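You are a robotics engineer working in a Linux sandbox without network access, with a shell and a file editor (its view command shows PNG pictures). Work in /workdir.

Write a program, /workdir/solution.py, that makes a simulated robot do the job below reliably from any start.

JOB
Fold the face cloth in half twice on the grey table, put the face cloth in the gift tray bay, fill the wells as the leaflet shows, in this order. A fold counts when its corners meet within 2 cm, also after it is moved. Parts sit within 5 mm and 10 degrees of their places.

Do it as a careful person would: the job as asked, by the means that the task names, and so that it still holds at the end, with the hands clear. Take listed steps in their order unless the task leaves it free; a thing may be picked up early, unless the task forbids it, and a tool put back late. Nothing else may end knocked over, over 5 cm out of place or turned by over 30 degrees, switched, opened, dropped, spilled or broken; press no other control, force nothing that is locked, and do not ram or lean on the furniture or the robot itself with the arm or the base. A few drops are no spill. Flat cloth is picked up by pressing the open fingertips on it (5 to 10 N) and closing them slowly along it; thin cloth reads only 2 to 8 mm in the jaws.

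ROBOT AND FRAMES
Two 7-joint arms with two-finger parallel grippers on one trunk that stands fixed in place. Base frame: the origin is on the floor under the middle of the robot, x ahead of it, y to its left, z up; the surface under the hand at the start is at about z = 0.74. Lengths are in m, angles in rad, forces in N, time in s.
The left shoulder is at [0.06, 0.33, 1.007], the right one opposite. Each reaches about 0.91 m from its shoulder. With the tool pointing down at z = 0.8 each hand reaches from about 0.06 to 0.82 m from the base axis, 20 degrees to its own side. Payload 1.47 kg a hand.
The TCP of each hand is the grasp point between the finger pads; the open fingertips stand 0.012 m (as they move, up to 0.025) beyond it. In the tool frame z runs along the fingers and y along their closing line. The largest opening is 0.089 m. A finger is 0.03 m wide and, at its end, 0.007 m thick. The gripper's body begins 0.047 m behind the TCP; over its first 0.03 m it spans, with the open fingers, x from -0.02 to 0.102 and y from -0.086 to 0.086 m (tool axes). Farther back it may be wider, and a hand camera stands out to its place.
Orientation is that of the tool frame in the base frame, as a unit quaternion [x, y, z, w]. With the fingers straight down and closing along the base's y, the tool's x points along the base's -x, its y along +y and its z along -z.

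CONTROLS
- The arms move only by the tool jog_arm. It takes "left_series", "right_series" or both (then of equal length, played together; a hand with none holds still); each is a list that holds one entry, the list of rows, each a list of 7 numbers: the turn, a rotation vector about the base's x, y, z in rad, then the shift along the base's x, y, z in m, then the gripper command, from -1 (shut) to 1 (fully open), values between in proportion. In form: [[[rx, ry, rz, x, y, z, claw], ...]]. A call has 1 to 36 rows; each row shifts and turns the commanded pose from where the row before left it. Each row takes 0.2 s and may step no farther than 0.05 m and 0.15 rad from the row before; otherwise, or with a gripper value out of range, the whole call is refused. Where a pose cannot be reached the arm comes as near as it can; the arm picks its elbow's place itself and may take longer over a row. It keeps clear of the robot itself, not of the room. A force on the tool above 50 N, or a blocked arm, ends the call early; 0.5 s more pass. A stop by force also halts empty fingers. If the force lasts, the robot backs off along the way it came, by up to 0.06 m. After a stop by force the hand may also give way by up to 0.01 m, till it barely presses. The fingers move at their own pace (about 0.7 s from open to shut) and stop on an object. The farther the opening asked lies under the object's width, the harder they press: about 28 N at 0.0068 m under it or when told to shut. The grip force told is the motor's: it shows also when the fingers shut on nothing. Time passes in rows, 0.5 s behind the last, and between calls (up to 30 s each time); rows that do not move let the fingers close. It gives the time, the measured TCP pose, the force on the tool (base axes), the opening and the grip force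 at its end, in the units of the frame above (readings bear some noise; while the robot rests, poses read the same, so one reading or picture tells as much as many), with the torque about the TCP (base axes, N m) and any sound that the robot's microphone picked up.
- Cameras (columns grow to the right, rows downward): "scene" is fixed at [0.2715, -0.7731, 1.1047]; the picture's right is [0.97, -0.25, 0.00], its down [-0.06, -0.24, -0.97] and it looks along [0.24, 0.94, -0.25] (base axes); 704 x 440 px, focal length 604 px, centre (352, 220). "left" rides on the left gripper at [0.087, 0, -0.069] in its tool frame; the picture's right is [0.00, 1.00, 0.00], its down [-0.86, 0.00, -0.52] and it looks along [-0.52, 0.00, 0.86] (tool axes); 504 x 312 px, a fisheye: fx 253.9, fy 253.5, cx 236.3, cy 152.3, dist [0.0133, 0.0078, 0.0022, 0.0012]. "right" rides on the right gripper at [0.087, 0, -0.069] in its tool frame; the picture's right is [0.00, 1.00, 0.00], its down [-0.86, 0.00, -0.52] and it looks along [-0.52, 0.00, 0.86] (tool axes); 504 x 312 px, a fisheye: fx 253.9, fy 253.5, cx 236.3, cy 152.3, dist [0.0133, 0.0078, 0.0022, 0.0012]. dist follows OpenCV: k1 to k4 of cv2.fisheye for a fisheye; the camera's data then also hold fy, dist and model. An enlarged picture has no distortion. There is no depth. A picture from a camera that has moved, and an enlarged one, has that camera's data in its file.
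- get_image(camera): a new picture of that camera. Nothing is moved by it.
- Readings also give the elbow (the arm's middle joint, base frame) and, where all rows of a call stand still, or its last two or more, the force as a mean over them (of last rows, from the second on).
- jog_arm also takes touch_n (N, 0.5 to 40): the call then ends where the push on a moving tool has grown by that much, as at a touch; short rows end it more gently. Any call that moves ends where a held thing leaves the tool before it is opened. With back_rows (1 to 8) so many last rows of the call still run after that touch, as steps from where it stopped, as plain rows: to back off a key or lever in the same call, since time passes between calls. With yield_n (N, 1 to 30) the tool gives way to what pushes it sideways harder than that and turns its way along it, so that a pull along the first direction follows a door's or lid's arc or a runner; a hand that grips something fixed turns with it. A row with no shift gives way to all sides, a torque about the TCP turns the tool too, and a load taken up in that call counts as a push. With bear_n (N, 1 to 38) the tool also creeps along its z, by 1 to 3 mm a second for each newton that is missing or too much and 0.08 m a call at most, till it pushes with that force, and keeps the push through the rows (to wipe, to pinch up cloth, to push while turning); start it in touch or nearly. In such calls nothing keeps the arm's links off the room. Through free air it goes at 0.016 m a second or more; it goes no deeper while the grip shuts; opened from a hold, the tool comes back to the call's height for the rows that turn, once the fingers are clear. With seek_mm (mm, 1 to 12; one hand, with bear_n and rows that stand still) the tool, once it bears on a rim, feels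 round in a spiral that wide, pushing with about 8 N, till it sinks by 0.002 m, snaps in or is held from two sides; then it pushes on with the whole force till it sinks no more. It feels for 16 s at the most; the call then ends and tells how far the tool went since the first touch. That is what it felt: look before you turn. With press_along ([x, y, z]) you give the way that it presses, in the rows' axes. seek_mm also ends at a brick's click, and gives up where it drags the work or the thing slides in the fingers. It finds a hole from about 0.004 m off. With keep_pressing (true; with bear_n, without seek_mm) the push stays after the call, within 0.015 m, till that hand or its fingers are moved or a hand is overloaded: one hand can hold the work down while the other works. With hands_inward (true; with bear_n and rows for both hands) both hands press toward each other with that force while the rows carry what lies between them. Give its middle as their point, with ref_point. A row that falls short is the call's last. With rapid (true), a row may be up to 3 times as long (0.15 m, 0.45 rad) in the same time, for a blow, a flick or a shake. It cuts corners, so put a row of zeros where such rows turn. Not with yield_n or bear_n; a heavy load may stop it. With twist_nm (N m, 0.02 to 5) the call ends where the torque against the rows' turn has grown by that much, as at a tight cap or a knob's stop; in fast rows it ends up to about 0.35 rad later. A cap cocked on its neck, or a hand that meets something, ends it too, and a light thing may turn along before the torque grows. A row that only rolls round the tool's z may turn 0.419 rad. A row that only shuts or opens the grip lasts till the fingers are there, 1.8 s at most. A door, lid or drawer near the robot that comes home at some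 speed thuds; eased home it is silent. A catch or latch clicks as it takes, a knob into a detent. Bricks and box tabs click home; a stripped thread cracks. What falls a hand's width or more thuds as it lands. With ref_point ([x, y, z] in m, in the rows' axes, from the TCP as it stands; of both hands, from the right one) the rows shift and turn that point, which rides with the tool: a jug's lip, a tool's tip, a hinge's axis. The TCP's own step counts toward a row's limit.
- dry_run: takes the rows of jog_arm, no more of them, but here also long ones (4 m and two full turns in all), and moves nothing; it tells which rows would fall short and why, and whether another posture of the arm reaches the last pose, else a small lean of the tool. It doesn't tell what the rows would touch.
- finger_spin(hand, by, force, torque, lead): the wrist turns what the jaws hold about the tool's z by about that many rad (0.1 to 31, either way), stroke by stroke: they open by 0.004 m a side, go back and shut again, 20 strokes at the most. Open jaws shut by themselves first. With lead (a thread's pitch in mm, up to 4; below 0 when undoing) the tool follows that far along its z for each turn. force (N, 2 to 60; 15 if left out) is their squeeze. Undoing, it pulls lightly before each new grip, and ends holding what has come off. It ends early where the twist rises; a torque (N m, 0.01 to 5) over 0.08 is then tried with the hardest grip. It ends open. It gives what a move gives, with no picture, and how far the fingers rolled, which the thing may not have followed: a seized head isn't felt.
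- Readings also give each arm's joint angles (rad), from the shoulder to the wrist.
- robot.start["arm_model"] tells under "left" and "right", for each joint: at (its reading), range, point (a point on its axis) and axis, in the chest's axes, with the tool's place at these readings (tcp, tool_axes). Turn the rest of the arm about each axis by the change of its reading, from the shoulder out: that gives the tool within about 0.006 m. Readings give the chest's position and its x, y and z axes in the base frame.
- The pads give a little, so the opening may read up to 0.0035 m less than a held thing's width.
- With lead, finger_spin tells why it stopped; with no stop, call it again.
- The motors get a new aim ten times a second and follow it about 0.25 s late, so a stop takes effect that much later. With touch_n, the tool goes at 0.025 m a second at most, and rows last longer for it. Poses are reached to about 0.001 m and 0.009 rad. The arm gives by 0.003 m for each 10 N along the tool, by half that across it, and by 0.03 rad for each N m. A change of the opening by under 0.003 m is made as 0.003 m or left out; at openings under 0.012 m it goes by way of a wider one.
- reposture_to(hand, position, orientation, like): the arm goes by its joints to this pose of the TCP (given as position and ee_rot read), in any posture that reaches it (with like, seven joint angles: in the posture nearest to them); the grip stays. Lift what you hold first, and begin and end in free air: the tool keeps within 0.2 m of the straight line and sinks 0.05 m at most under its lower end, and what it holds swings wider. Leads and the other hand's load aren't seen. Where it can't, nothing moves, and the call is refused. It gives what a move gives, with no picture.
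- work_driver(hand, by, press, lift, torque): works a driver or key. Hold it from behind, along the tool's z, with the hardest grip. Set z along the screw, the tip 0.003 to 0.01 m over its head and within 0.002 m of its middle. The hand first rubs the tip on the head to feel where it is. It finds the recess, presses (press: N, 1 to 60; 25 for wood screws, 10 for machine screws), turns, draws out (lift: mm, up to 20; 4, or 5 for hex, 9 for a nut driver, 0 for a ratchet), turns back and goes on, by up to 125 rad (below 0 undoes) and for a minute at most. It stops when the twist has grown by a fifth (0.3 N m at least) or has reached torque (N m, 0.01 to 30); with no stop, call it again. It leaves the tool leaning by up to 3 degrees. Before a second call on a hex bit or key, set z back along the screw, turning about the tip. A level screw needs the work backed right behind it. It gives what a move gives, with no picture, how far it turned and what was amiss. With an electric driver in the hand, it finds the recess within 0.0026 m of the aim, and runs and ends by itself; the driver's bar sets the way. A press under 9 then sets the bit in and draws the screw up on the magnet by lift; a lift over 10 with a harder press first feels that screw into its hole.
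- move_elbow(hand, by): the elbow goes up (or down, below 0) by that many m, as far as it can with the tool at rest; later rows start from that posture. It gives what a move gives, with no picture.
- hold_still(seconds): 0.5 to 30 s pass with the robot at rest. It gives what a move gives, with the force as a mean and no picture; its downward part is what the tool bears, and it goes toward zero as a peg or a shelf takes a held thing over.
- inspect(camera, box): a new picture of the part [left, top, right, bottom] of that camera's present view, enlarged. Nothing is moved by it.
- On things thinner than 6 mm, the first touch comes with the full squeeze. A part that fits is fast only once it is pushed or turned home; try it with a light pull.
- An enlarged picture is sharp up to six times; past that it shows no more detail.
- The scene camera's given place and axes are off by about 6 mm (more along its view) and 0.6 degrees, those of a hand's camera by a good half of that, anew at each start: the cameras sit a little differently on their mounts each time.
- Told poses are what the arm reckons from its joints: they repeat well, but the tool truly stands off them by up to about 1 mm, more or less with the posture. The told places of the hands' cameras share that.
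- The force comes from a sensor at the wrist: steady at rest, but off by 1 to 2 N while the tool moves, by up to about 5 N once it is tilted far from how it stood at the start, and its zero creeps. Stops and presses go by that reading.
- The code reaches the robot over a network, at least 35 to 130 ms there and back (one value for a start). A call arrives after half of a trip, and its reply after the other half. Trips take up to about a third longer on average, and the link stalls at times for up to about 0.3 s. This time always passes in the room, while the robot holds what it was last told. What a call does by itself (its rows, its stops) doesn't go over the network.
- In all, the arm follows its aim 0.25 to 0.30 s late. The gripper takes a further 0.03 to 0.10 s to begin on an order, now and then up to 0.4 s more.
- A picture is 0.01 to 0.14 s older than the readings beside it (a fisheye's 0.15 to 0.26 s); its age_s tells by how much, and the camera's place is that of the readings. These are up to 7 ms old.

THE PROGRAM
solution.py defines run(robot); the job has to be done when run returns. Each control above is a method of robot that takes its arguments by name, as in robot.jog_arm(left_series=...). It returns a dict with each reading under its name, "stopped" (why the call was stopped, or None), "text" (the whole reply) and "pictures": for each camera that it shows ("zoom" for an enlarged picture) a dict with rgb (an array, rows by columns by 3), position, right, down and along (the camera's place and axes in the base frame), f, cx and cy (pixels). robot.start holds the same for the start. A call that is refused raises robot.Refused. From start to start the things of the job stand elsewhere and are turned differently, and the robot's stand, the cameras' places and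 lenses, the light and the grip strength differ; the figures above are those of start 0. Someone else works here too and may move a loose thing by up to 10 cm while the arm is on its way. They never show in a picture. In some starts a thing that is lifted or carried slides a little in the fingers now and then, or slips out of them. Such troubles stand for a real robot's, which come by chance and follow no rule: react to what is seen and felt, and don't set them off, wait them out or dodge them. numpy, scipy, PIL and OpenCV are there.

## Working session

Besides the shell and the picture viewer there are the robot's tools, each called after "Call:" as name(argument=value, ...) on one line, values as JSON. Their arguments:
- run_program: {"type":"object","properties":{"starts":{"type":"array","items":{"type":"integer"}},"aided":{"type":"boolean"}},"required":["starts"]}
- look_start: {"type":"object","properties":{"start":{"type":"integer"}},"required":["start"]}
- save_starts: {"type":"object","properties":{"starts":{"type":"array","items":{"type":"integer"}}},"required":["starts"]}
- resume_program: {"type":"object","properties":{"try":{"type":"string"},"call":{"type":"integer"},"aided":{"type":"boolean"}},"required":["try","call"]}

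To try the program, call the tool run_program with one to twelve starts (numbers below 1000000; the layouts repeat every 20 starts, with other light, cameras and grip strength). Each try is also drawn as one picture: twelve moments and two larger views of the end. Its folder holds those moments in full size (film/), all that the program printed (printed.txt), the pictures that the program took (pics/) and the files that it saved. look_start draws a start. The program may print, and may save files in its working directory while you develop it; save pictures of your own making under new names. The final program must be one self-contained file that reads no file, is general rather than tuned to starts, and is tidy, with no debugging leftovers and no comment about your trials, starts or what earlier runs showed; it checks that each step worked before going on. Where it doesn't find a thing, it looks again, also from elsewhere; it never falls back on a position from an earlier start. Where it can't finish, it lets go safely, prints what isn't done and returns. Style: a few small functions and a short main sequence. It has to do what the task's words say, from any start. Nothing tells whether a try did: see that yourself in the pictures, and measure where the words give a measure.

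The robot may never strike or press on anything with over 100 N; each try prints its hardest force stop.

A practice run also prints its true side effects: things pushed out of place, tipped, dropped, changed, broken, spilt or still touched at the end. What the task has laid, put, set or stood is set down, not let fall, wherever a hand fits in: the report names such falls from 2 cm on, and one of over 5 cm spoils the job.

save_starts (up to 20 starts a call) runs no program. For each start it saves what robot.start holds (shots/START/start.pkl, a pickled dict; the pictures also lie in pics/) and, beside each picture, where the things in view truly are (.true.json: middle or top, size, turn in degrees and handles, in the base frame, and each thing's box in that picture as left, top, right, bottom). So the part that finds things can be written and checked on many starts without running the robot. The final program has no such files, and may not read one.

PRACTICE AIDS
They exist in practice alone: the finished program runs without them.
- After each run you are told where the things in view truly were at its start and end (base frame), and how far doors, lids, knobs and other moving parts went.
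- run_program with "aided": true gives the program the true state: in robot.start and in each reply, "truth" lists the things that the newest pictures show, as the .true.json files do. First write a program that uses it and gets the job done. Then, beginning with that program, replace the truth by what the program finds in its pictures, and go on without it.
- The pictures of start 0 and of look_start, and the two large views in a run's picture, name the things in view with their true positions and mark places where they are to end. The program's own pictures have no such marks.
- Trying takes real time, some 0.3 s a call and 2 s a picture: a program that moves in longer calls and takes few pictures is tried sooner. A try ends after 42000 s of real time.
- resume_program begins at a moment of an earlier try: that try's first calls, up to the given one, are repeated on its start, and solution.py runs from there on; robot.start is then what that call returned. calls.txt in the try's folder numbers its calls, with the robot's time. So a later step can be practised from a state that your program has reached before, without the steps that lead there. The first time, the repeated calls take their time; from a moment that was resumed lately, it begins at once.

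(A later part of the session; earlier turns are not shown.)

Call:
run_program(starts=[258,317,270,253,301,304,309,311,259,300,312,315], aided=true)

```text
start 258: the program ran to its end; ended at 1059 s after 796 calls; force stops 0; side effects: none; picture: runs/050_start258/film.png
truly, at the start (base frame, m): face cloth middle [0.56, 0.334, 0.76], its own corners [[0.576, 0.407, 0.743], [0.504, 0.344, 0.743], [0.536, 0.193, 0.743], [0.662, 0.394, 0.744]], 36% lying open; grey table top [0.709, 0.311, 0.74], turned -90.0 degrees; gift tray bay top [0.626, 0.091, 0.744], turned -90.0 degrees; yellow guest soap middle [0.472, 0.128, 0.752], turned -129.0 degrees; orange guest soap middle [0.379, 0.057, 0.752], turned -59.0 degrees; red guest soap middle [0.378, 0.182, 0.752], turned 89.0 degrees; purple guest soap middle [0.451, -0.14, 0.752], turned -117.0 degrees; blue guest soap middle [0.434, -0.07, 0.752], turned -180.0 degrees; green guest soap middle [0.447, -0.007, 0.752], turned -47.0 degrees; bath oil vial middle [0.405, 0.122, 0.774], turned -147.0 degrees; bath oil vial middle [0.375, -0.002, 0.774], turned 105.0 degrees; lip balm stick middle [0.359, -0.089, 0.772], turned -5.0 degrees; lip balm stick middle [0.468, 0.18, 0.772], turned 84.0 degrees; lip balm stick middle [0.381, -0.044, 0.772], turned 85.0 degrees; yellow soap strip middle [0.599, -0.236, 0.747], turned -1.0 degrees; purple soap strip middle [0.599, -0.28, 0.747], turned 0.0 degrees
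truly, at the end (base frame, m): face cloth middle [0.629, 0.093, 0.757], its own corners [[0.692, 0.15, 0.748], [0.691, 0.158, 0.767], [0.692, 0.168, 0.761], [0.689, 0.159, 0.755]], 27% lying open; grey table top [0.709, 0.311, 0.74], turned -90.0 degrees; gift tray bay top [0.627, 0.09, 0.744], turned -90.0 degrees; yellow guest soap middle [0.688, -0.031, 0.756], turned -151.0 degrees; orange guest soap middle [0.628, -0.032, 0.756], turned -118.0 degrees; red guest soap middle [0.567, -0.032, 0.756], turned 119.0 degrees; purple guest soap middle [0.687, -0.086, 0.756], turned -122.0 degrees; blue guest soap middle [0.626, -0.087, 0.756], turned -150.0 degrees; green guest soap middle [0.568, -0.087, 0.756], turned -93.0 degrees; bath oil vial middle [0.701, -0.135, 0.778], turned -64.0 degrees; bath oil vial middle [0.662, -0.137, 0.778], turned -43.0 degrees; lip balm stick middle [0.551, -0.137, 0.776], turned 4.0 degrees; lip balm stick middle [0.587, -0.136, 0.776], turned 102.0 degrees; lip balm stick middle [0.624, -0.136, 0.776], turned 32.0 degrees; gift tray middle [0.627, 0.013, 0.752], turned -90.0 degrees; yellow soap strip middle [0.599, -0.236, 0.747], turned -1.0 degrees

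start 317: the program ran to its end; ended at 881 s after 620 calls; force stops 0; side effects: none; picture: runs/050_start317/film.png
truly, at the start (base frame, m): face cloth middle [0.56, 0.284, 0.76], its own corners [[0.576, 0.357, 0.743], [0.504, 0.294, 0.743], [0.536, 0.143, 0.743], [0.662, 0.344, 0.744]], 36% lying open; grey table top [0.709, 0.261, 0.74], turned -90.0 degrees; gift tray bay top [0.626, 0.041, 0.744], turned -90.0 degrees; yellow guest soap middle [0.457, 0.049, 0.752], turned -14.0 degrees; orange guest soap middle [0.399, -0.017, 0.752], turned 73.0 degrees; red guest soap middle [0.456, 0.125, 0.752], turned -89.0 degrees; purple guest soap middle [0.479, -0.157, 0.752], turned 81.0 degrees; blue guest soap middle [0.414, -0.154, 0.752], turned -7.0 degrees; green guest soap middle [0.462, -0.073, 0.752], turned 99.0 degrees; bath oil vial middle [0.359, 0.206, 0.774], turned 57.0 degrees; bath oil vial middle [0.461, -0.006, 0.774], turned -83.0 degrees; lip balm stick middle [0.347, 0.019, 0.772], turned -81.0 degrees; lip balm stick middle [0.387, -0.072, 0.772], turned -65.0 degrees; lip balm stick middle [0.401, 0.093, 0.772], turned 159.0 degrees; yellow soap strip middle [0.599, -0.286, 0.747], turned -1.0 degrees; purple soap strip middle [0.599, -0.33, 0.747], turned 0.0 degrees
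truly, at the end (base frame, m): face cloth middle [0.625, 0.048, 0.756], its own corners [[0.69, 0.113, 0.748], [0.687, 0.104, 0.767], [0.689, 0.118, 0.764], [0.686, 0.12, 0.758]], 26% lying open; grey table top [0.709, 0.261, 0.74], turned -90.0 degrees; gift tray bay top [0.625, 0.04, 0.744], turned -90.0 degrees; yellow guest soap middle [0.685, -0.082, 0.756], turned 31.0 degrees; orange guest soap middle [0.624, -0.082, 0.756], turned 118.0 degrees; red guest soap middle [0.565, -0.082, 0.756], turned -88.0 degrees; purple guest soap middle [0.686, -0.138, 0.756], turned 86.0 degrees; blue guest soap middle [0.625, -0.136, 0.756], turned -1.0 degrees; green guest soap middle [0.566, -0.137, 0.756], turned 60.0 degrees; bath oil vial middle [0.657, -0.186, 0.778], turned 78.0 degrees; bath oil vial middle [0.697, -0.186, 0.778], turned 22.0 degrees; lip balm stick middle [0.585, -0.186, 0.776], turned -81.0 degrees; lip balm stick middle [0.621, -0.187, 0.776], turned -99.0 degrees; lip balm stick middle [0.549, -0.186, 0.776], turned 158.0 degrees; gift tray middle [0.625, -0.037, 0.752], turned -90.0 degrees; yellow soap strip middle [0.599, -0.286, 0.747], turned -1.0 degrees

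start 270: the program ran to its end; ended at 1213 s after 885 calls; force stops 0; side effects: none; picture: runs/050_start270/film.png
truly, at the start (base frame, m): face cloth middle [0.51, 0.234, 0.76], its own corners [[0.526, 0.307, 0.743], [0.454, 0.244, 0.743], [0.486, 0.093, 0.743], [0.612, 0.294, 0.744]], 36% lying open; grey table top [0.659, 0.211, 0.74], turned -90.0 degrees; gift tray bay top [0.576, -0.009, 0.744], turned -90.0 degrees; yellow guest soap middle [0.422, 0.025, 0.752], turned 76.0 degrees; orange guest soap middle [0.343, 0.006, 0.752], turned -145.0 degrees; red guest soap middle [0.357, 0.084, 0.752], turned 97.0 degrees; purple guest soap middle [0.422, -0.217, 0.752], turned -167.0 degrees; blue guest soap middle [0.359, -0.186, 0.752], turned 91.0 degrees; green guest soap middle [0.365, -0.107, 0.752], turned 85.0 degrees; bath oil vial middle [0.442, 0.105, 0.774], turned 73.0 degrees; bath oil vial middle [0.405, -0.052, 0.774], turned -52.0 degrees; lip balm stick middle [0.307, 0.151, 0.772], turned 24.0 degrees; lip balm stick middle [0.305, -0.262, 0.772], turned 177.0 degrees; lip balm stick middle [0.303, -0.137, 0.772], turned -89.0 degrees; gift tray middle [0.576, -0.087, 0.752], turned -90.0 degrees; yellow soap strip middle [0.549, -0.336, 0.747], turned -1.0 degrees
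truly, at the end (base frame, m): face cloth middle [0.578, 0.0, 0.756], its own corners [[0.641, 0.066, 0.748], [0.636, 0.058, 0.767], [0.64, 0.071, 0.764], [0.637, 0.074, 0.758]], 26% lying open; grey table top [0.659, 0.211, 0.74], turned -90.0 degrees; gift tray bay top [0.577, -0.009, 0.744], turned -90.0 degrees; yellow guest soap middle [0.636, -0.131, 0.756], turned 121.0 degrees; orange guest soap middle [0.578, -0.132, 0.756], turned 120.0 degrees; red guest soap middle [0.518, -0.131, 0.756], turned 91.0 degrees; purple guest soap middle [0.636, -0.186, 0.756], turned -152.0 degrees; blue guest soap middle [0.578, -0.187, 0.756], turned 94.0 degrees; green guest soap middle [0.518, -0.187, 0.756], turned 83.0 degrees; bath oil vial middle [0.611, -0.234, 0.778], turned 167.0 degrees; bath oil vial middle [0.651, -0.234, 0.778], turned -118.0 degrees; lip balm stick middle [0.501, -0.235, 0.776], turned 82.0 degrees; lip balm stick middle [0.573, -0.234, 0.776], turned 26.0 degrees; lip balm stick middle [0.537, -0.235, 0.776], turned -80.0 degrees; gift tray middle [0.577, -0.087, 0.752], turned -90.0 degrees; yellow soap strip middle [0.549, -0.336, 0.747], turned -1.0 degrees

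start 253: the program ran to its end; ended at 882 s after 615 calls; force stops 0; side effects: none; picture: runs/050_start253/film.png
truly, at the start (base frame, m): face cloth middle [0.56, 0.284, 0.76], its own corners [[0.576, 0.357, 0.743], [0.504, 0.294, 0.743], [0.536, 0.143, 0.743], [0.662, 0.344, 0.744]], 36% lying open; grey table top [0.709, 0.261, 0.74], turned -90.0 degrees; gift tray bay top [0.626, 0.041, 0.744], turned -90.0 degrees; yellow guest soap middle [0.483, 0.075, 0.752], turned 84.0 degrees; orange guest soap middle [0.363, 0.208, 0.752], turned -110.0 degrees; red guest soap middle [0.48, 0.154, 0.752], turned -177.0 degrees; purple guest soap middle [0.471, -0.188, 0.752], turned 85.0 degrees; blue guest soap middle [0.372, -0.054, 0.752], turned 46.0 degrees; green guest soap middle [0.439, -0.129, 0.752], turned -6.0 degrees; bath oil vial middle [0.416, 0.051, 0.774], turned 6.0 degrees; bath oil vial middle [0.491, -0.106, 0.774], turned -74.0 degrees; lip balm stick middle [0.498, -0.02, 0.772], turned -96.0 degrees; lip balm stick middle [0.365, 0.124, 0.772], turned -110.0 degrees; lip balm stick middle [0.383, -0.128, 0.772], turned -68.0 degrees; yellow soap strip middle [0.599, -0.286, 0.747], turned -1.0 degrees; purple soap strip middle [0.599, -0.33, 0.747], turned 0.0 degrees
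truly, at the end (base frame, m): face cloth middle [0.626, 0.046, 0.756], its own corners [[0.69, 0.109, 0.748], [0.691, 0.102, 0.767], [0.69, 0.117, 0.763], [0.686, 0.116, 0.756]], 27% lying open; grey table top [0.709, 0.261, 0.74], turned -90.0 degrees; gift tray bay top [0.627, 0.042, 0.744], turned -90.0 degrees; yellow guest soap middle [0.688, -0.079, 0.756], turned 90.0 degrees; orange guest soap middle [0.627, -0.08, 0.756], turned -120.0 degrees; red guest soap middle [0.568, -0.079, 0.756], turned 177.0 degrees; purple guest soap middle [0.686, -0.134, 0.756], turned 89.0 degrees; blue guest soap middle [0.628, -0.134, 0.756], turned 93.0 degrees; green guest soap middle [0.568, -0.136, 0.756], turned 1.0 degrees; bath oil vial middle [0.66, -0.184, 0.778], turned -38.0 degrees; bath oil vial middle [0.702, -0.184, 0.778], turned -75.0 degrees; lip balm stick middle [0.623, -0.183, 0.776], turned -139.0 degrees; lip balm stick middle [0.552, -0.184, 0.776], turned -110.0 degrees; lip balm stick middle [0.587, -0.184, 0.776], turned -66.0 degrees; gift tray middle [0.627, -0.035, 0.752], turned -90.0 degrees; yellow soap strip middle [0.599, -0.286, 0.747], turned -1.0 degrees

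start 301: the program ran to its end; ended at 967 s after 689 calls; force stops 0; side effects: none; picture: runs/050_start301/film.png
truly, at the start (base frame, m): face cloth middle [0.66, 0.234, 0.76], its own corners [[0.676, 0.307, 0.743], [0.604, 0.244, 0.743], [0.636, 0.093, 0.743], [0.762, 0.294, 0.744]], 36% lying open; grey table top [0.809, 0.211, 0.74], turned -90.0 degrees; gift tray bay top [0.726, -0.009, 0.744], turned -90.0 degrees; yellow guest soap middle [0.579, 0.034, 0.752], turned 156.0 degrees; orange guest soap middle [0.525, -0.276, 0.752], turned 79.0 degrees; red guest soap middle [0.568, 0.101, 0.752], turned -31.0 degrees; purple guest soap middle [0.497, 0.105, 0.752], turned -23.0 degrees; blue guest soap middle [0.516, -0.14, 0.752], turned 87.0 degrees; green guest soap middle [0.54, -0.044, 0.752], turned -143.0 degrees; bath oil vial middle [0.569, -0.222, 0.774], turned 165.0 degrees; bath oil vial middle [0.47, -0.245, 0.774], turned 148.0 degrees; lip balm stick middle [0.568, -0.128, 0.772], turned 81.0 degrees; lip balm stick middle [0.463, -0.183, 0.772], turned -126.0 degrees; lip balm stick middle [0.463, -0.071, 0.772], turned 82.0 degrees; yellow soap strip middle [0.699, -0.336, 0.747], turned -1.0 degrees; purple soap strip middle [0.699, -0.379, 0.747], turned 0.0 degrees
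truly, at the end (base frame, m): face cloth middle [0.729, -0.009, 0.757], its own corners [[0.789, 0.052, 0.748], [0.787, 0.057, 0.766], [0.789, 0.069, 0.761], [0.787, 0.061, 0.755]], 27% lying open; grey table top [0.809, 0.211, 0.74], turned -90.0 degrees; gift tray bay top [0.726, -0.01, 0.744], turned -90.0 degrees; yellow guest soap middle [0.786, -0.133, 0.756], turned 151.0 degrees; orange guest soap middle [0.728, -0.131, 0.756], turned 59.0 degrees; red guest soap middle [0.667, -0.133, 0.756], turned 29.0 degrees; purple guest soap middle [0.788, -0.188, 0.756], turned -32.0 degrees; blue guest soap middle [0.728, -0.187, 0.756], turned 92.0 degrees; green guest soap middle [0.668, -0.188, 0.756], turned -149.0 degrees; bath oil vial middle [0.761, -0.235, 0.778], turned 46.0 degrees; bath oil vial middle [0.8, -0.235, 0.778], turned 148.0 degrees; lip balm stick middle [0.652, -0.237, 0.776], turned -116.0 degrees; lip balm stick middle [0.686, -0.236, 0.776], turned -154.0 degrees; lip balm stick middle [0.723, -0.236, 0.776], turned 83.0 degrees; gift tray middle [0.727, -0.088, 0.752], turned -90.0 degrees; yellow soap strip middle [0.699, -0.336, 0.747], turned -1.0 degrees

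start 304: the program ran to its end; ended at 892 s after 693 calls; force stops 0; side effects: none; picture: runs/050_start304/film.png
truly, at the start (base frame, m): face cloth middle [0.51, 0.184, 0.76], its own corners [[0.526, 0.257, 0.743], [0.454, 0.194, 0.743], [0.486, 0.043, 0.743], [0.612, 0.244, 0.744]], 36% lying open; grey table top [0.659, 0.161, 0.74], turned -90.0 degrees; gift tray bay top [0.576, -0.059, 0.744], turned -90.0 degrees; yellow guest soap middle [0.304, 0.12, 0.752], turned 173.0 degrees; orange guest soap middle [0.34, -0.091, 0.752], turned 80.0 degrees; red guest soap middle [0.394, -0.003, 0.752], turned 126.0 degrees; purple guest soap middle [0.425, -0.269, 0.752], turned 109.0 degrees; blue guest soap middle [0.35, -0.251, 0.752], turned -59.0 degrees; green guest soap middle [0.406, -0.13, 0.752], turned -99.0 degrees; bath oil vial middle [0.4, -0.071, 0.774], turned -99.0 degrees; bath oil vial middle [0.326, -0.311, 0.774], turned 28.0 degrees; lip balm stick middle [0.397, -0.183, 0.772], turned 25.0 degrees; lip balm stick middle [0.355, -0.148, 0.772], turned -122.0 degrees; lip balm stick middle [0.45, -0.201, 0.772], turned -94.0 degrees; yellow soap strip middle [0.549, -0.386, 0.747], turned -1.0 degrees; purple soap strip middle [0.549, -0.43, 0.747], turned 0.0 degrees
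truly, at the end (base frame, m): face cloth middle [0.578, -0.054, 0.756], its own corners [[0.643, 0.01, 0.747], [0.642, 0.003, 0.767], [0.643, 0.017, 0.763], [0.64, 0.016, 0.757]], 26% lying open; grey table top [0.659, 0.161, 0.74], turned -90.0 degrees; gift tray bay top [0.576, -0.059, 0.744], turned -90.0 degrees; yellow guest soap middle [0.637, -0.18, 0.756], turned 178.0 degrees; orange guest soap middle [0.576, -0.18, 0.756], turned 27.0 degrees; red guest soap middle [0.518, -0.18, 0.756], turned -179.0 degrees; purple guest soap middle [0.638, -0.235, 0.756], turned 59.0 degrees; blue guest soap middle [0.577, -0.235, 0.756], turned -89.0 degrees; green guest soap middle [0.518, -0.238, 0.756], turned -147.0 degrees; bath oil vial middle [0.611, -0.286, 0.778], turned -131.0 degrees; bath oil vial middle [0.652, -0.284, 0.778], turned 27.0 degrees; lip balm stick middle [0.536, -0.285, 0.776], turned 9.0 degrees; lip balm stick middle [0.502, -0.285, 0.776], turned -118.0 degrees; lip balm stick middle [0.573, -0.285, 0.776], turned -139.0 degrees; gift tray middle [0.577, -0.136, 0.752], turned -90.0 degrees; yellow soap strip middle [0.549, -0.386, 0.747], turned -1.0 degrees

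start 309: the program ran to its end; ended at 1177 s after 858 calls; force stops 2, the hardest at 50 N; side effects: none; picture: runs/050_start309/film.png
truly, at the start (base frame, m): face cloth middle [0.56, 0.284, 0.76], its own corners [[0.576, 0.357, 0.743], [0.504, 0.294, 0.743], [0.536, 0.143, 0.743], [0.662, 0.344, 0.744]], 36% lying open; grey table top [0.709, 0.261, 0.74], turned -90.0 degrees; gift tray bay top [0.626, 0.041, 0.744], turned -90.0 degrees; yellow guest soap middle [0.485, 0.047, 0.752], turned 71.0 degrees; orange guest soap middle [0.379, -0.011, 0.752], turned -50.0 degrees; red guest soap middle [0.346, 0.123, 0.752], turned 153.0 degrees; purple guest soap middle [0.48, -0.149, 0.752], turned -2.0 degrees; blue guest soap middle [0.412, -0.16, 0.752], turned 104.0 degrees; green guest soap middle [0.423, -0.085, 0.752], turned -86.0 degrees; bath oil vial middle [0.419, 0.132, 0.774], turned 90.0 degrees; bath oil vial middle [0.351, -0.117, 0.774], turned -85.0 degrees; lip balm stick middle [0.486, 0.152, 0.772], turned -148.0 degrees; lip balm stick middle [0.472, 0.104, 0.772], turned -137.0 degrees; lip balm stick middle [0.478, -0.075, 0.772], turned 31.0 degrees; gift tray middle [0.626, -0.037, 0.752], turned -90.0 degrees; yellow soap strip middle [0.599, -0.286, 0.747], turned -1.0 degrees
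truly, at the end (base frame, m): face cloth middle [0.59, 0.038, 0.756], its own corners [[0.67, 0.085, 0.748], [0.667, 0.076, 0.768], [0.668, 0.092, 0.764], [0.664, 0.093, 0.757]], 27% lying open; grey table top [0.709, 0.261, 0.74], turned -90.0 degrees; gift tray bay top [0.591, 0.036, 0.744], turned -104.0 degrees; yellow guest soap middle [0.619, -0.097, 0.756], turned 83.0 degrees; orange guest soap middle [0.562, -0.082, 0.756], turned -133.0 degrees; red guest soap middle [0.504, -0.068, 0.756], turned 137.0 degrees; purple guest soap middle [0.607, -0.15, 0.756], turned 17.0 degrees; blue guest soap middle [0.546, -0.137, 0.756], turned 105.0 degrees; green guest soap middle [0.49, -0.122, 0.756], turned -101.0 degrees; bath oil vial middle [0.569, -0.192, 0.778], turned 6.0 degrees; bath oil vial middle [0.608, -0.201, 0.778], turned -2.0 degrees; lip balm stick middle [0.424, 0.044, 0.772], turned -143.0 degrees; lip balm stick middle [0.472, 0.104, 0.772], turned -137.0 degrees; lip balm stick middle [0.442, -0.178, 0.773], turned 0.0 degrees; gift tray middle [0.572, -0.039, 0.752], turned -104.0 degrees; yellow soap strip middle [0.599, -0.286, 0.747], turned -1.0 degrees

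start 311: the program ran to its end; ended at 857 s after 608 calls; force stops 0; side effects: none; picture: runs/050_start311/film.png
truly, at the start (base frame, m): face cloth middle [0.56, 0.234, 0.76], its own corners [[0.576, 0.307, 0.743], [0.504, 0.244, 0.743], [0.536, 0.093, 0.743], [0.662, 0.294, 0.744]], 36% lying open; grey table top [0.709, 0.211, 0.74], turned -90.0 degrees; gift tray bay top [0.626, -0.009, 0.744], turned -90.0 degrees; yellow guest soap middle [0.476, -0.032, 0.752], turned 1.0 degrees; orange guest soap middle [0.385, 0.022, 0.752], turned 155.0 degrees; red guest soap middle [0.362, 0.19, 0.752], turned -159.0 degrees; purple guest soap middle [0.472, 0.07, 0.752], turned 50.0 degrees; blue guest soap middle [0.411, -0.241, 0.752], turned -146.0 degrees; green guest soap middle [0.41, -0.069, 0.752], turned -4.0 degrees; bath oil vial middle [0.474, -0.231, 0.774], turned -50.0 degrees; bath oil vial middle [0.38, -0.131, 0.774], turned 3.0 degrees; lip balm stick middle [0.484, -0.185, 0.772], turned 3.0 degrees; lip balm stick middle [0.369, -0.178, 0.772], turned 106.0 degrees; lip balm stick middle [0.411, -0.175, 0.772], turned 35.0 degrees; yellow soap strip middle [0.599, -0.336, 0.747], turned -1.0 degrees; gift tray middle [0.626, -0.087, 0.752], turned -90.0 degrees
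truly, at the end (base frame, m): face cloth middle [0.627, -0.001, 0.756], its own corners [[0.694, 0.062, 0.75], [0.691, 0.052, 0.767], [0.691, 0.067, 0.763], [0.687, 0.072, 0.756]], 26% lying open; grey table top [0.709, 0.211, 0.74], turned -90.0 degrees; gift tray bay top [0.627, -0.009, 0.744], turned -90.0 degrees; yellow guest soap middle [0.687, -0.131, 0.756], turned 2.0 degrees; orange guest soap middle [0.629, -0.131, 0.756], turned 150.0 degrees; red guest soap middle [0.568, -0.132, 0.756], turned -150.0 degrees; purple guest soap middle [0.689, -0.187, 0.756], turned 61.0 degrees; blue guest soap middle [0.627, -0.186, 0.756], turned 179.0 degrees; green guest soap middle [0.568, -0.187, 0.756], turned -29.0 degrees; bath oil vial middle [0.702, -0.236, 0.778], turned -89.0 degrees; bath oil vial middle [0.663, -0.235, 0.778], turned -32.0 degrees; lip balm stick middle [0.625, -0.236, 0.776], turned 99.0 degrees; lip balm stick middle [0.589, -0.236, 0.776], turned 107.0 degrees; lip balm stick middle [0.552, -0.236, 0.776], turned 33.0 degrees; gift tray middle [0.627, -0.087, 0.752], turned -90.0 degrees; yellow soap strip middle [0.599, -0.336, 0.747], turned -1.0 degrees

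start 259: the program ran to its end; ended at 985 s after 728 calls; force stops 0; side effects: none; picture: runs/050_start259/film.png
truly, at the start (base frame, m): face cloth middle [0.56, 0.334, 0.76], its own corners [[0.576, 0.407, 0.743], [0.504, 0.344, 0.743], [0.536, 0.192, 0.743], [0.662, 0.394, 0.744]], 36% lying open; grey table top [0.709, 0.311, 0.74], turned -90.0 degrees; gift tray bay top [0.626, 0.09, 0.744], turned -90.0 degrees; yellow guest soap middle [0.464, 0.094, 0.752], turned 76.0 degrees; orange guest soap middle [0.403, 0.067, 0.752], turned 85.0 degrees; red guest soap middle [0.362, 0.191, 0.752], turned -151.0 degrees; purple guest soap middle [0.487, -0.084, 0.752], turned 104.0 degrees; blue guest soap middle [0.343, -0.005, 0.752], turned 61.0 degrees; green guest soap middle [0.427, -0.013, 0.752], turned 97.0 degrees; bath oil vial middle [0.379, 0.122, 0.774], turned 147.0 degrees; bath oil vial middle [0.364, -0.104, 0.774], turned 82.0 degrees; lip balm stick middle [0.451, 0.15, 0.772], turned -87.0 degrees; lip balm stick middle [0.476, 0.302, 0.772], turned -79.0 degrees; lip balm stick middle [0.458, 0.202, 0.772], turned -67.0 degrees; yellow soap strip middle [0.599, -0.236, 0.747], turned -1.0 degrees; purple soap strip middle [0.599, -0.28, 0.747], turned 0.0 degrees
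truly, at the end (base frame, m): face cloth middle [0.625, 0.089, 0.757], its own corners [[0.69, 0.154, 0.75], [0.691, 0.147, 0.767], [0.688, 0.161, 0.763], [0.681, 0.16, 0.751]], 26% lying open; grey table top [0.709, 0.311, 0.74], turned -90.0 degrees; gift tray bay top [0.625, 0.09, 0.744], turned -90.0 degrees; yellow guest soap middle [0.685, -0.033, 0.756], turned 121.0 degrees; orange guest soap middle [0.625, -0.031, 0.756], turned 150.0 degrees; red guest soap middle [0.565, -0.031, 0.756], turned -120.0 degrees; purple guest soap middle [0.685, -0.087, 0.756], turned 118.0 degrees; blue guest soap middle [0.626, -0.087, 0.756], turned 61.0 degrees; green guest soap middle [0.567, -0.086, 0.756], turned 63.0 degrees; bath oil vial middle [0.659, -0.135, 0.778], turned -61.0 degrees; bath oil vial middle [0.701, -0.136, 0.778], turned -172.0 degrees; lip balm stick middle [0.55, -0.135, 0.776], turned -86.0 degrees; lip balm stick middle [0.621, -0.136, 0.776], turned 172.0 degrees; lip balm stick middle [0.586, -0.136, 0.776], turned -68.0 degrees; gift tray middle [0.625, 0.013, 0.752], turned -90.0 degrees; yellow soap strip middle [0.599, -0.236, 0.747], turned -1.0 degrees

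start 300: the program ran to its end; ended at 1316 s after 968 calls; force stops 0; side effects: none; picture: runs/050_start300/film.png
truly, at the start (base frame, m): face cloth middle [0.56, 0.334, 0.76], its own corners [[0.576, 0.407, 0.743], [0.504, 0.344, 0.743], [0.536, 0.192, 0.743], [0.662, 0.394, 0.744]], 36% lying open; grey table top [0.709, 0.311, 0.74], turned -90.0 degrees; gift tray bay top [0.626, 0.09, 0.744], turned -90.0 degrees; yellow guest soap middle [0.447, 0.114, 0.752], turned 146.0 degrees; orange guest soap middle [0.39, 0.038, 0.752], turned 7.0 degrees; red guest soap middle [0.371, 0.165, 0.752], turned -145.0 degrees; purple guest soap middle [0.429, -0.128, 0.752], turned -21.0 degrees; blue guest soap middle [0.405, -0.046, 0.752], turned -168.0 degrees; green guest soap middle [0.49, -0.047, 0.752], turned 86.0 degrees; bath oil vial middle [0.432, 0.182, 0.774], turned 108.0 degrees; bath oil vial middle [0.367, -0.132, 0.774], turned -144.0 degrees; lip balm stick middle [0.492, 0.181, 0.772], turned 75.0 degrees; lip balm stick middle [0.473, 0.042, 0.772], turned -123.0 degrees; lip balm stick middle [0.347, -0.022, 0.772], turned 83.0 degrees; yellow soap strip middle [0.599, -0.236, 0.747], turned -1.0 degrees; gift tray middle [0.626, 0.013, 0.752], turned -90.0 degrees
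truly, at the end (base frame, m): face cloth middle [0.628, 0.094, 0.757], its own corners [[0.692, 0.165, 0.749], [0.696, 0.149, 0.766], [0.69, 0.165, 0.761], [0.682, 0.168, 0.755]], 27% lying open; grey table top [0.709, 0.311, 0.74], turned -90.0 degrees; gift tray bay top [0.628, 0.089, 0.744], turned -89.0 degrees; yellow guest soap middle [0.69, -0.032, 0.756], turned 92.0 degrees; orange guest soap middle [0.629, -0.033, 0.756], turned -57.0 degrees; red guest soap middle [0.57, -0.032, 0.756], turned -88.0 degrees; purple guest soap middle [0.69, -0.087, 0.756], turned -26.0 degrees; blue guest soap middle [0.63, -0.089, 0.756], turned -177.0 degrees; green guest soap middle [0.571, -0.09, 0.756], turned 93.0 degrees; bath oil vial middle [0.37, 0.028, 0.774], turned -172.0 degrees; bath oil vial middle [0.665, -0.136, 0.778], turned 63.0 degrees; lip balm stick middle [0.591, -0.137, 0.776], turned 80.0 degrees; lip balm stick middle [0.582, -0.058, 0.763], turned 104.0 degrees; lip balm stick middle [0.627, -0.137, 0.776], turned 99.0 degrees; gift tray middle [0.629, 0.012, 0.752], turned -89.0 degrees; yellow soap strip middle [0.596, -0.24, 0.747], turned 2.0 degrees

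start 312: the program ran to its end; ended at 1148 s after 805 calls; force stops 0; side effects: none; picture: runs/050_start312/film.png
truly, at the start (base frame, m): face cloth middle [0.56, 0.234, 0.76], its own corners [[0.576, 0.307, 0.743], [0.504, 0.244, 0.743], [0.536, 0.093, 0.743], [0.662, 0.294, 0.744]], 36% lying open; grey table top [0.709, 0.211, 0.74], turned -90.0 degrees; gift tray bay top [0.626, -0.009, 0.744], turned -90.0 degrees; yellow guest soap middle [0.473, 0.093, 0.752], turned 48.0 degrees; orange guest soap middle [0.435, -0.038, 0.752], turned 85.0 degrees; red guest soap middle [0.399, 0.079, 0.752], turned 90.0 degrees; purple guest soap middle [0.446, 0.02, 0.752], turned 174.0 degrees; blue guest soap middle [0.392, -0.149, 0.752], turned -87.0 degrees; green guest soap middle [0.478, -0.152, 0.752], turned 115.0 degrees; bath oil vial middle [0.363, -0.008, 0.774], turned 147.0 degrees; bath oil vial middle [0.445, -0.232, 0.774], turned -108.0 degrees; lip balm stick middle [0.351, 0.077, 0.772], turned -33.0 degrees; lip balm stick middle [0.378, -0.235, 0.772], turned -155.0 degrees; lip balm stick middle [0.362, -0.101, 0.772], turned 166.0 degrees; yellow soap strip middle [0.599, -0.336, 0.747], turned -1.0 degrees; purple soap strip middle [0.599, -0.38, 0.747], turned 0.0 degrees
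truly, at the end (base frame, m): face cloth middle [0.628, -0.001, 0.756], its own corners [[0.689, 0.068, 0.748], [0.69, 0.055, 0.767], [0.689, 0.07, 0.762], [0.685, 0.074, 0.755]], 26% lying open; grey table top [0.709, 0.211, 0.74], turned -90.0 degrees; gift tray bay top [0.628, -0.009, 0.744], turned -90.0 degrees; yellow guest soap middle [0.687, -0.13, 0.756], turned 59.0 degrees; orange guest soap middle [0.63, -0.13, 0.756], turned 149.0 degrees; red guest soap middle [0.567, -0.131, 0.756], turned 88.0 degrees; purple guest soap middle [0.688, -0.186, 0.756], turned 179.0 degrees; blue guest soap middle [0.63, -0.187, 0.756], turned -175.0 degrees; green guest soap middle [0.57, -0.186, 0.756], turned 120.0 degrees; bath oil vial middle [0.663, -0.235, 0.778], turned -115.0 degrees; bath oil vial middle [0.702, -0.234, 0.778], turned -9.0 degrees; lip balm stick middle [0.626, -0.236, 0.776], turned 65.0 degrees; lip balm stick middle [0.588, -0.237, 0.776], turned -81.0 degrees; lip balm stick middle [0.552, -0.236, 0.776], turned -44.0 degrees; gift tray middle [0.628, -0.086, 0.752], turned -90.0 degrees; yellow soap strip middle [0.598, -0.337, 0.747], turned 0.0 degrees

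start 315: the program ran to its end; ended at 1188 s after 911 calls; force stops 0; side effects: gt oil0 on the floor; gt balm0 on the floor; gt balm1 on the floor; gt balm2 on the floor; picture: runs/050_start315/film.png
truly, at the start (base frame, m): face cloth middle [0.56, 0.284, 0.76], its own corners [[0.576, 0.357, 0.743], [0.504, 0.294, 0.743], [0.536, 0.142, 0.743], [0.662, 0.344, 0.744]], 36% lying open; grey table top [0.709, 0.261, 0.74], turned -90.0 degrees; gift tray bay top [0.626, 0.04, 0.744], turned -90.0 degrees; yellow guest soap middle [0.436, 0.113, 0.752], turned -92.0 degrees; orange guest soap middle [0.381, 0.008, 0.752], turned 97.0 degrees; red guest soap middle [0.373, 0.128, 0.752], turned -113.0 degrees; purple guest soap middle [0.439, -0.138, 0.752], turned -89.0 degrees; blue guest soap middle [0.476, -0.201, 0.752], turned -173.0 degrees; green guest soap middle [0.418, -0.078, 0.752], turned 107.0 degrees; bath oil vial middle [0.416, 0.06, 0.774], turned -106.0 degrees; bath oil vial middle [0.368, -0.14, 0.774], turned -1.0 degrees; lip balm stick middle [0.487, 0.057, 0.772], turned 60.0 degrees; lip balm stick middle [0.363, -0.044, 0.772], turned 47.0 degrees; lip balm stick middle [0.455, 0.016, 0.772], turned 103.0 degrees; gift tray middle [0.626, -0.037, 0.752], turned -90.0 degrees; yellow soap strip middle [0.599, -0.286, 0.747], turned -1.0 degrees
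truly, at the end (base frame, m): face cloth middle [0.372, 0.034, 0.757], its own corners [[0.397, 0.121, 0.748], [0.4, 0.12, 0.767], [0.388, 0.129, 0.76], [0.387, 0.124, 0.754]], 27% lying open; grey table top [0.709, 0.261, 0.74], turned -90.0 degrees; gift tray bay top [0.375, 0.036, 0.744], turned -60.0 degrees; yellow guest soap middle [0.488, -0.038, 0.756], turned -3.0 degrees; orange guest soap middle [0.437, -0.069, 0.756], turned 88.0 degrees; red guest soap middle [0.386, -0.099, 0.756], turned -91.0 degrees; purple guest soap middle [0.517, -0.086, 0.756], turned -59.0 degrees; blue guest soap middle [0.465, -0.115, 0.756], turned -140.0 degrees; green guest soap middle [0.411, -0.147, 0.756], turned -143.0 degrees; bath oil vial middle [0.587, 0.004, 0.013], turned -89.0 degrees; bath oil vial middle [0.445, -0.166, 0.766], turned 150.0 degrees; lip balm stick middle [0.297, -0.028, 0.009], turned 13.0 degrees; lip balm stick middle [0.189, -1.126, 0.009], turned 80.0 degrees; lip balm stick middle [0.65, -0.133, 0.009], turned 27.0 degrees; gift tray middle [0.414, -0.031, 0.752], turned -60.0 degrees; yellow soap strip middle [0.599, -0.29, 0.747], turned 3.0 degrees
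```

```bash
cd /workdir; for s in 315 309; do echo "== $s"; grep -v "^LOOK\|^CU\|^TAKE\|^LAY" runs/050_start$s/log.txt | cut -c1-170 | awk 'f||/DROP|LOST/{f=1;print}' | head -75; done
```

```text
== 315
DROP 249 t369 17 [ 0.6769 -0.2099  0.7802]
238-250 t=370 fill vial False
REPOSTURE 260 right
PRINT 274 A part does not stand on the table (vial); looking for it.
REPOSTURE 281 right
274-286 t=413 sight_stray 0.47 vial at [ 573 -224   18] tilt 89 head 175 | true tilt 90 yaw 87 err [-2  1  5]
286-295 t=423 sight_stray 0.54 vial at [ 573 -225   16] tilt 96 head -178 | true tilt 90 yaw 87 err [-2  0  3]
295-298 t=427 settled vial at [ 573 -225   12] tilt 90 head -178 | true tilt 90 yaw 87 err [-2  0 -1]
302-303 t=439 grip [-0.0005 -0.      0.0282] w27.2 [ 1. -0.]
PRINT 304 A carried part slipped out or met something.
LOST 304 h68 after 3.8 of 15 rows at [-268 -440   30] w0.0 None
   part vial [110 -30 -51] tilt 90
298-307 t=446 move_aside [ 0.4412 -0.1791] TURN
307-316 t=453 sight_stray 0.46 vial at [ 547 -211   16] tilt 89 head -145 | true tilt 90 yaw -54 err [-4 -2  3]
316-325 t=464 sight_stray 0.60 vial at [ 550 -212   15] tilt 85 head -138 | true tilt 90 yaw -54 err [-1 -3  2]
325-325 t=464 settled None
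329-330 t=472 grip [ 0.0099 -0.      0.0275] w20.7 [42. -0.]
PRINT 331 A carried part slipped out or met something.
LOST 331 h68 after 3.3 of 14 rows at [-245 -447   34] w0.0 stopped in row 13 (right hand): the held thing left the tool; the comm
   part vial [ 16   4 -42] tilt 90
325-334 t=479 move_aside [ 0.4637 -0.185 ] TURN
334-343 t=487 sight_stray 0.64 vial at [ 491 -183   25] tilt 99 head -105 | true tilt 90 yaw -18 err [ 0 -1 -1]
343-343 t=487 settled None
347-348 t=496 grip [-0.0003 -0.      0.0245] w24.9 [74.  0.]
343-351 t=502 move_aside [ 0.4424 -0.1797] TURN
351-360 t=510 sight_stray 0.63 vial at [ 443 -180   25] tilt 103 head -90 | true tilt 90 yaw 0 err [ 0 -1 -2]
360-360 t=510 settled None
364-365 t=520 grip [ 0.0096 -0.      0.025 ] w24.9 [89.  0.]
360-368 t=525 move_aside [ 0.4422 -0.1792] TURN
368-377 t=532 sight_stray 0.62 vial at [ 442 -181   25] tilt 105 head -89 | true tilt 90 yaw 0 err [-1 -2 -1]
377-377 t=532 settled None
381-382 t=540 grip [0.0054 0.     0.0262] w24.9 [90. -0.]
377-385 t=546 move_aside [ 0.4423 -0.178 ] TURN
385-394 t=553 sight_stray 0.60 vial at [ 441 -181   25] tilt 105 head -91 | true tilt 90 yaw -2 err [-1 -2 -1]
394-394 t=553 settled None
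398-399 t=561 grip [-0.0048 -0.      0.0296] w22.8 [89. -0.]
394-402 t=566 move_aside [ 0.4424 -0.1791] TURN
402-411 t=575 sight_stray 0.62 vial at [ 442 -182   25] tilt 104 head -89 | true tilt 90 yaw 0 err [-1 -4 -1]
411-411 t=575 settled None
415-416 t=585 grip [0.0002 0.     0.0281] w23.2 [91. -0.]
411-419 t=590 move_aside [ 0.4424 -0.1781] TURN
419-428 t=597 sight_stray 0.61 vial at [ 443 -179   25] tilt 102 head -87 | true tilt 90 yaw 0 err [-1 -3 -1]
428-428 t=597 settled None
432-433 t=605 grip [-0.0099 -0.      0.0303] w22.4 [92.  0.]
428-436 t=610 move_aside [ 0.4426 -0.1789] TURN
250-436 t=610 tidy_up filled 6 missing ['vial']
436-439 t=613 fill vial False
PRINT 463 A part does not stand on the table (vial); looking for it.
463-472 t=650 sight_stray 0.00 None
472-481 t=660 sight_stray 0.00 None
481-490 t=670 sight_stray 0.00 None
490-499 t=680 sight_stray 0.57 vial at [ 446 -179   27] tilt 83 head -85 | true tilt 90 yaw 0 err [ 3 -1  1]
499-508 t=688 sight_stray 0.56 vial at [ 443 -182   22] tilt 96 head -93 | true tilt 90 yaw 0 err [ 0 -4 -4]
508-508 t=688 settled None
512-513 t=698 grip [ 0.0048 -0.      0.0175] w24.9 [87.  0.]
508-516 t=704 move_aside [ 0.4416 -0.1696] TURN
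516-525 t=711 sight_stray 0.54 vial at [ 447 -175   19] tilt 99 head -80 | true tilt 90 yaw 10 err [ 2 -6 -7]
525-525 t=711 settled None
529-530 t=721 grip [ 0.01   -0.      0.0208] w24.9 [99. -0.]
525-533 t=727 move_aside [ 0.4425 -0.1685] TURN
533-542 t=735 sight_stray 0.53 vial at [ 445 -168   25] tilt 105 head -79 | true tilt 94 yaw 16 err [ 0 -5 -2]
542-542 t=735 settled None
546-547 t=743 grip [-0.0292  0.      0.0303] w23.9 [100.   0.]
542-550 t=750 move_aside [ 0.4425 -0.1689] TURN
550-559 t=757 sight_stray 0.54 vial at [ 445 -173   21] tilt 96 head -87 | true tilt 90 yaw 2 err [ 1 -5 -5]
559-559 t=757 settled None
563-564 t=767 grip [ 0.01   -0.      0.0192] w24.9 [93. -0.]
559-567 t=774 move_aside [ 0.4419 -0.1692] TURN
567-576 t=781 sight_stray 0.55 vial at [ 445 -172   20] tilt 103 head -84 | true tilt 90 yaw 7 err [ 2 -6 -6]
576-576 t=781 settled None
580-581 t=790 grip [ 0.01   -0.      0.0206] w25.6 [96. -0.]
576-584 t=796 move_aside [ 0.442  -0.1698] TURN
584-593 t=805 sight_stray 0.53 vial at [ 447 -171   21] tilt 104 head -83 | true tilt 90 yaw 9 err [ 2 -6 -5]
593-593 t=805 settled None
597-598 t=815 grip [0.0087 0.     0.0198] w25.3 [96. -0.]
== 309
LOST 173 h25 after 2.5 of 17 rows at [-214 -285   36] w0.0 stopped in row 9 (right hand): the held thing left the tool; the comma
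   part orange [-53   6 -37] tilt 0
162-176 t=277 fill orange False
197-200 t=305 settled orange at [441 -18  12] tilt 0 head 0 | true tilt 0 yaw -51 err [-1  0  0]
176-200 t=305 tidy_up filled 1 missing []
200-218 t=332 fill orange True
218-236 t=358 fill yellow True
236-254 t=382 fill green True
254-272 t=407 fill blue True
272-290 t=434 fill purple True
DROP 301 t450 21 [ 0.6894 -0.1878  0.7723]
290-302 t=452 fill vial False
PRINT 323 A part does not stand on the table (vial); looking for it.
323-332 t=487 sight_stray 0.61 vial at [ 714 -185   35] tilt 52 head 3 | true tilt 52 yaw -84 err [-1 -1  1]
332-332 t=487 settled None
335-336 t=494 grip [-0.0036 -0.      0.0136] w24.9 [ 4. -0.]
332-339 t=502 move_aside [ 0.4183 -0.179 ] TURN
339-348 t=511 sight_stray 0.53 vial at [ 419 -181   14] tilt 92 head 88 | true tilt 90 yaw 0 err [0 1 1]
348-351 t=516 settled vial at [ 419 -181   12] tilt 90 head 88 | true tilt 90 yaw 0 err [ 0  1 -1]
354-355 t=525 grip [ 0.0076 -0.      0.0185] w24.9 [ 88. -30.]
351-358 t=531 tip_over facing 88
358-367 t=539 sight_stray 1.00 vial at [ 420 -179   34] tilt 0 head 0 | true tilt 0 yaw 8 err [0 1 0]
367-370 t=543 settled vial at [ 420 -179   34] tilt 0 head 0 | true tilt 0 yaw 8 err [0 1 0]
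302-370 t=543 tidy_up filled 6 missing []
PRINT 381 A carried part slipped out or met something.
LOST 381 h68 after 1.6 of 18 rows at [-241 -441   17] w0.0 stopped in row 5 (right hand): the held thing left the tool; the comma
   part vial [-48   0 -17] tilt 0
370-384 t=559 fill vial False
405-408 t=585 settled vial at [ 420 -179   34] tilt 0 head 0 | true tilt 0 yaw 9 err [0 1 0]
384-408 t=585 tidy_up filled 6 missing []
408-426 t=612 fill vial True
DROP 437 t628 19 [ 0.6393 -0.1787  0.7849]
426-438 t=630 fill vial False
PRINT 459 A part does not stand on the table (vial); looking for it.
459-468 t=664 sight_stray 0.62 vial at [ 614 -189   30] tilt 80 head -68 | true tilt 83 yaw 24 err [-2 -2  0]
468-468 t=664 settled None
472-473 t=674 grip [-0.0005  0.      0.0181] w24.9 [111.   0.]
468-476 t=681 move_aside [ 0.419  -0.1787] TURN
476-485 t=690 sight_stray 0.64 vial at [ 421 -176   13] tilt 91 head -88 | true tilt 90 yaw 0 err [-1  1  0]
485-488 t=693 settled vial at [ 421 -176   12] tilt 90 head -88 | true tilt 90 yaw 0 err [-1  1 -1]
491-492 t=703 grip [-0.0079  0.      0.018 ] w25.3 [91. 60.]
488-495 t=709 tip_over facing 91
495-504 t=717 sight_stray 1.00 vial at [ 421 -174   34] tilt 0 head 0 | true tilt 0 yaw 20 err [-1  2  0]
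504-507 t=721 settled vial at [ 421 -174   34] tilt 0 head 0 | true tilt 0 yaw 20 err [-1  2  0]
438-507 t=721 tidy_up filled 7 missing []
507-525 t=746 fill vial True
DROP 536 t762 13 [ 0.6167 -0.1752  0.7726]
525-537 t=764 fill balm False
PRINT 558 A part does not stand on the table (balm); looking for it.
558-567 t=798 sight_stray 0.83 balm at [ 620 -203   32] tilt 113 head 89 | true tilt 67 yaw 11 err [-1  0  0]
567-567 t=798 settled None
570-571 t=806 grip [ 0.0276 -0.      0.025 ] w18.0 [89.  0.]
567-574 t=814 move_aside [ 0.4441 -0.1794] TURN
574-583 t=823 sight_stray 0.81 balm at [ 440 -174   35] tilt 90 head -89 | true tilt 90 yaw 0 err [-2  1  2]
583-583 t=823 settled None
586-587 t=830 grip [ 0.0002 -0.      0.0143] w17.6 [90.  0.]
PRINT 588 A carried part slipped out or met something.
LOST 588 h64 after 1.3 of 9 rows at [-270 -435   35] w17.6 stopped in row 4 (right hand): the force on the tool passed its limit 
   part balm [  0  -1 -34] tilt 90
583-591 t=835 move_aside [ 0.4394 -0.1741] TURN
591-600 t=844 sight_stray 0.78 balm at [ 439 -174   35] tilt 90 head 89 | true tilt 90 yaw 0 err [0 1 2]
600-600 t=844 settled None
604-605 t=854 grip [0.0048 0.     0.015 ] w18.0 [89. -0.]
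600-608 t=859 move_aside [ 0.4424 -0.1787] TURN
608-617 t=866 sight_stray 0.80 balm at [ 443 -178   36] tilt 91 head 89 | true tilt 90 yaw 0 err [0 0 3]
617-617 t=866 settled None
620-621 t=874 grip [ 0.0002 -0.      0.0142] w17.6 [89. -0.]
617-624 t=879 move_aside [ 0.4454 -0.1775] TURN
624-633 t=886 sight_stray 0.80 balm at [ 446 -177   35] tilt 88 head -90 | true tilt 90 yaw 0 err [0 1 2]
633-633 t=886 settled None
636-637 t=894 grip [ 0.0001 -0.      0.0149] w17.6 [90.  0.]
633-640 t=899 move_aside [ 0.4482 -0.1778] TURN
640-649 t=906 sight_stray 0.79 balm at [ 448 -177   36] tilt 89 head -90 | true tilt 90 yaw 0 err [0 1 3]
649-649 t=906 settled None
652-653 t=914 grip [-0.0001 -0.      0.0141] w17.6 [89. -0.]
```

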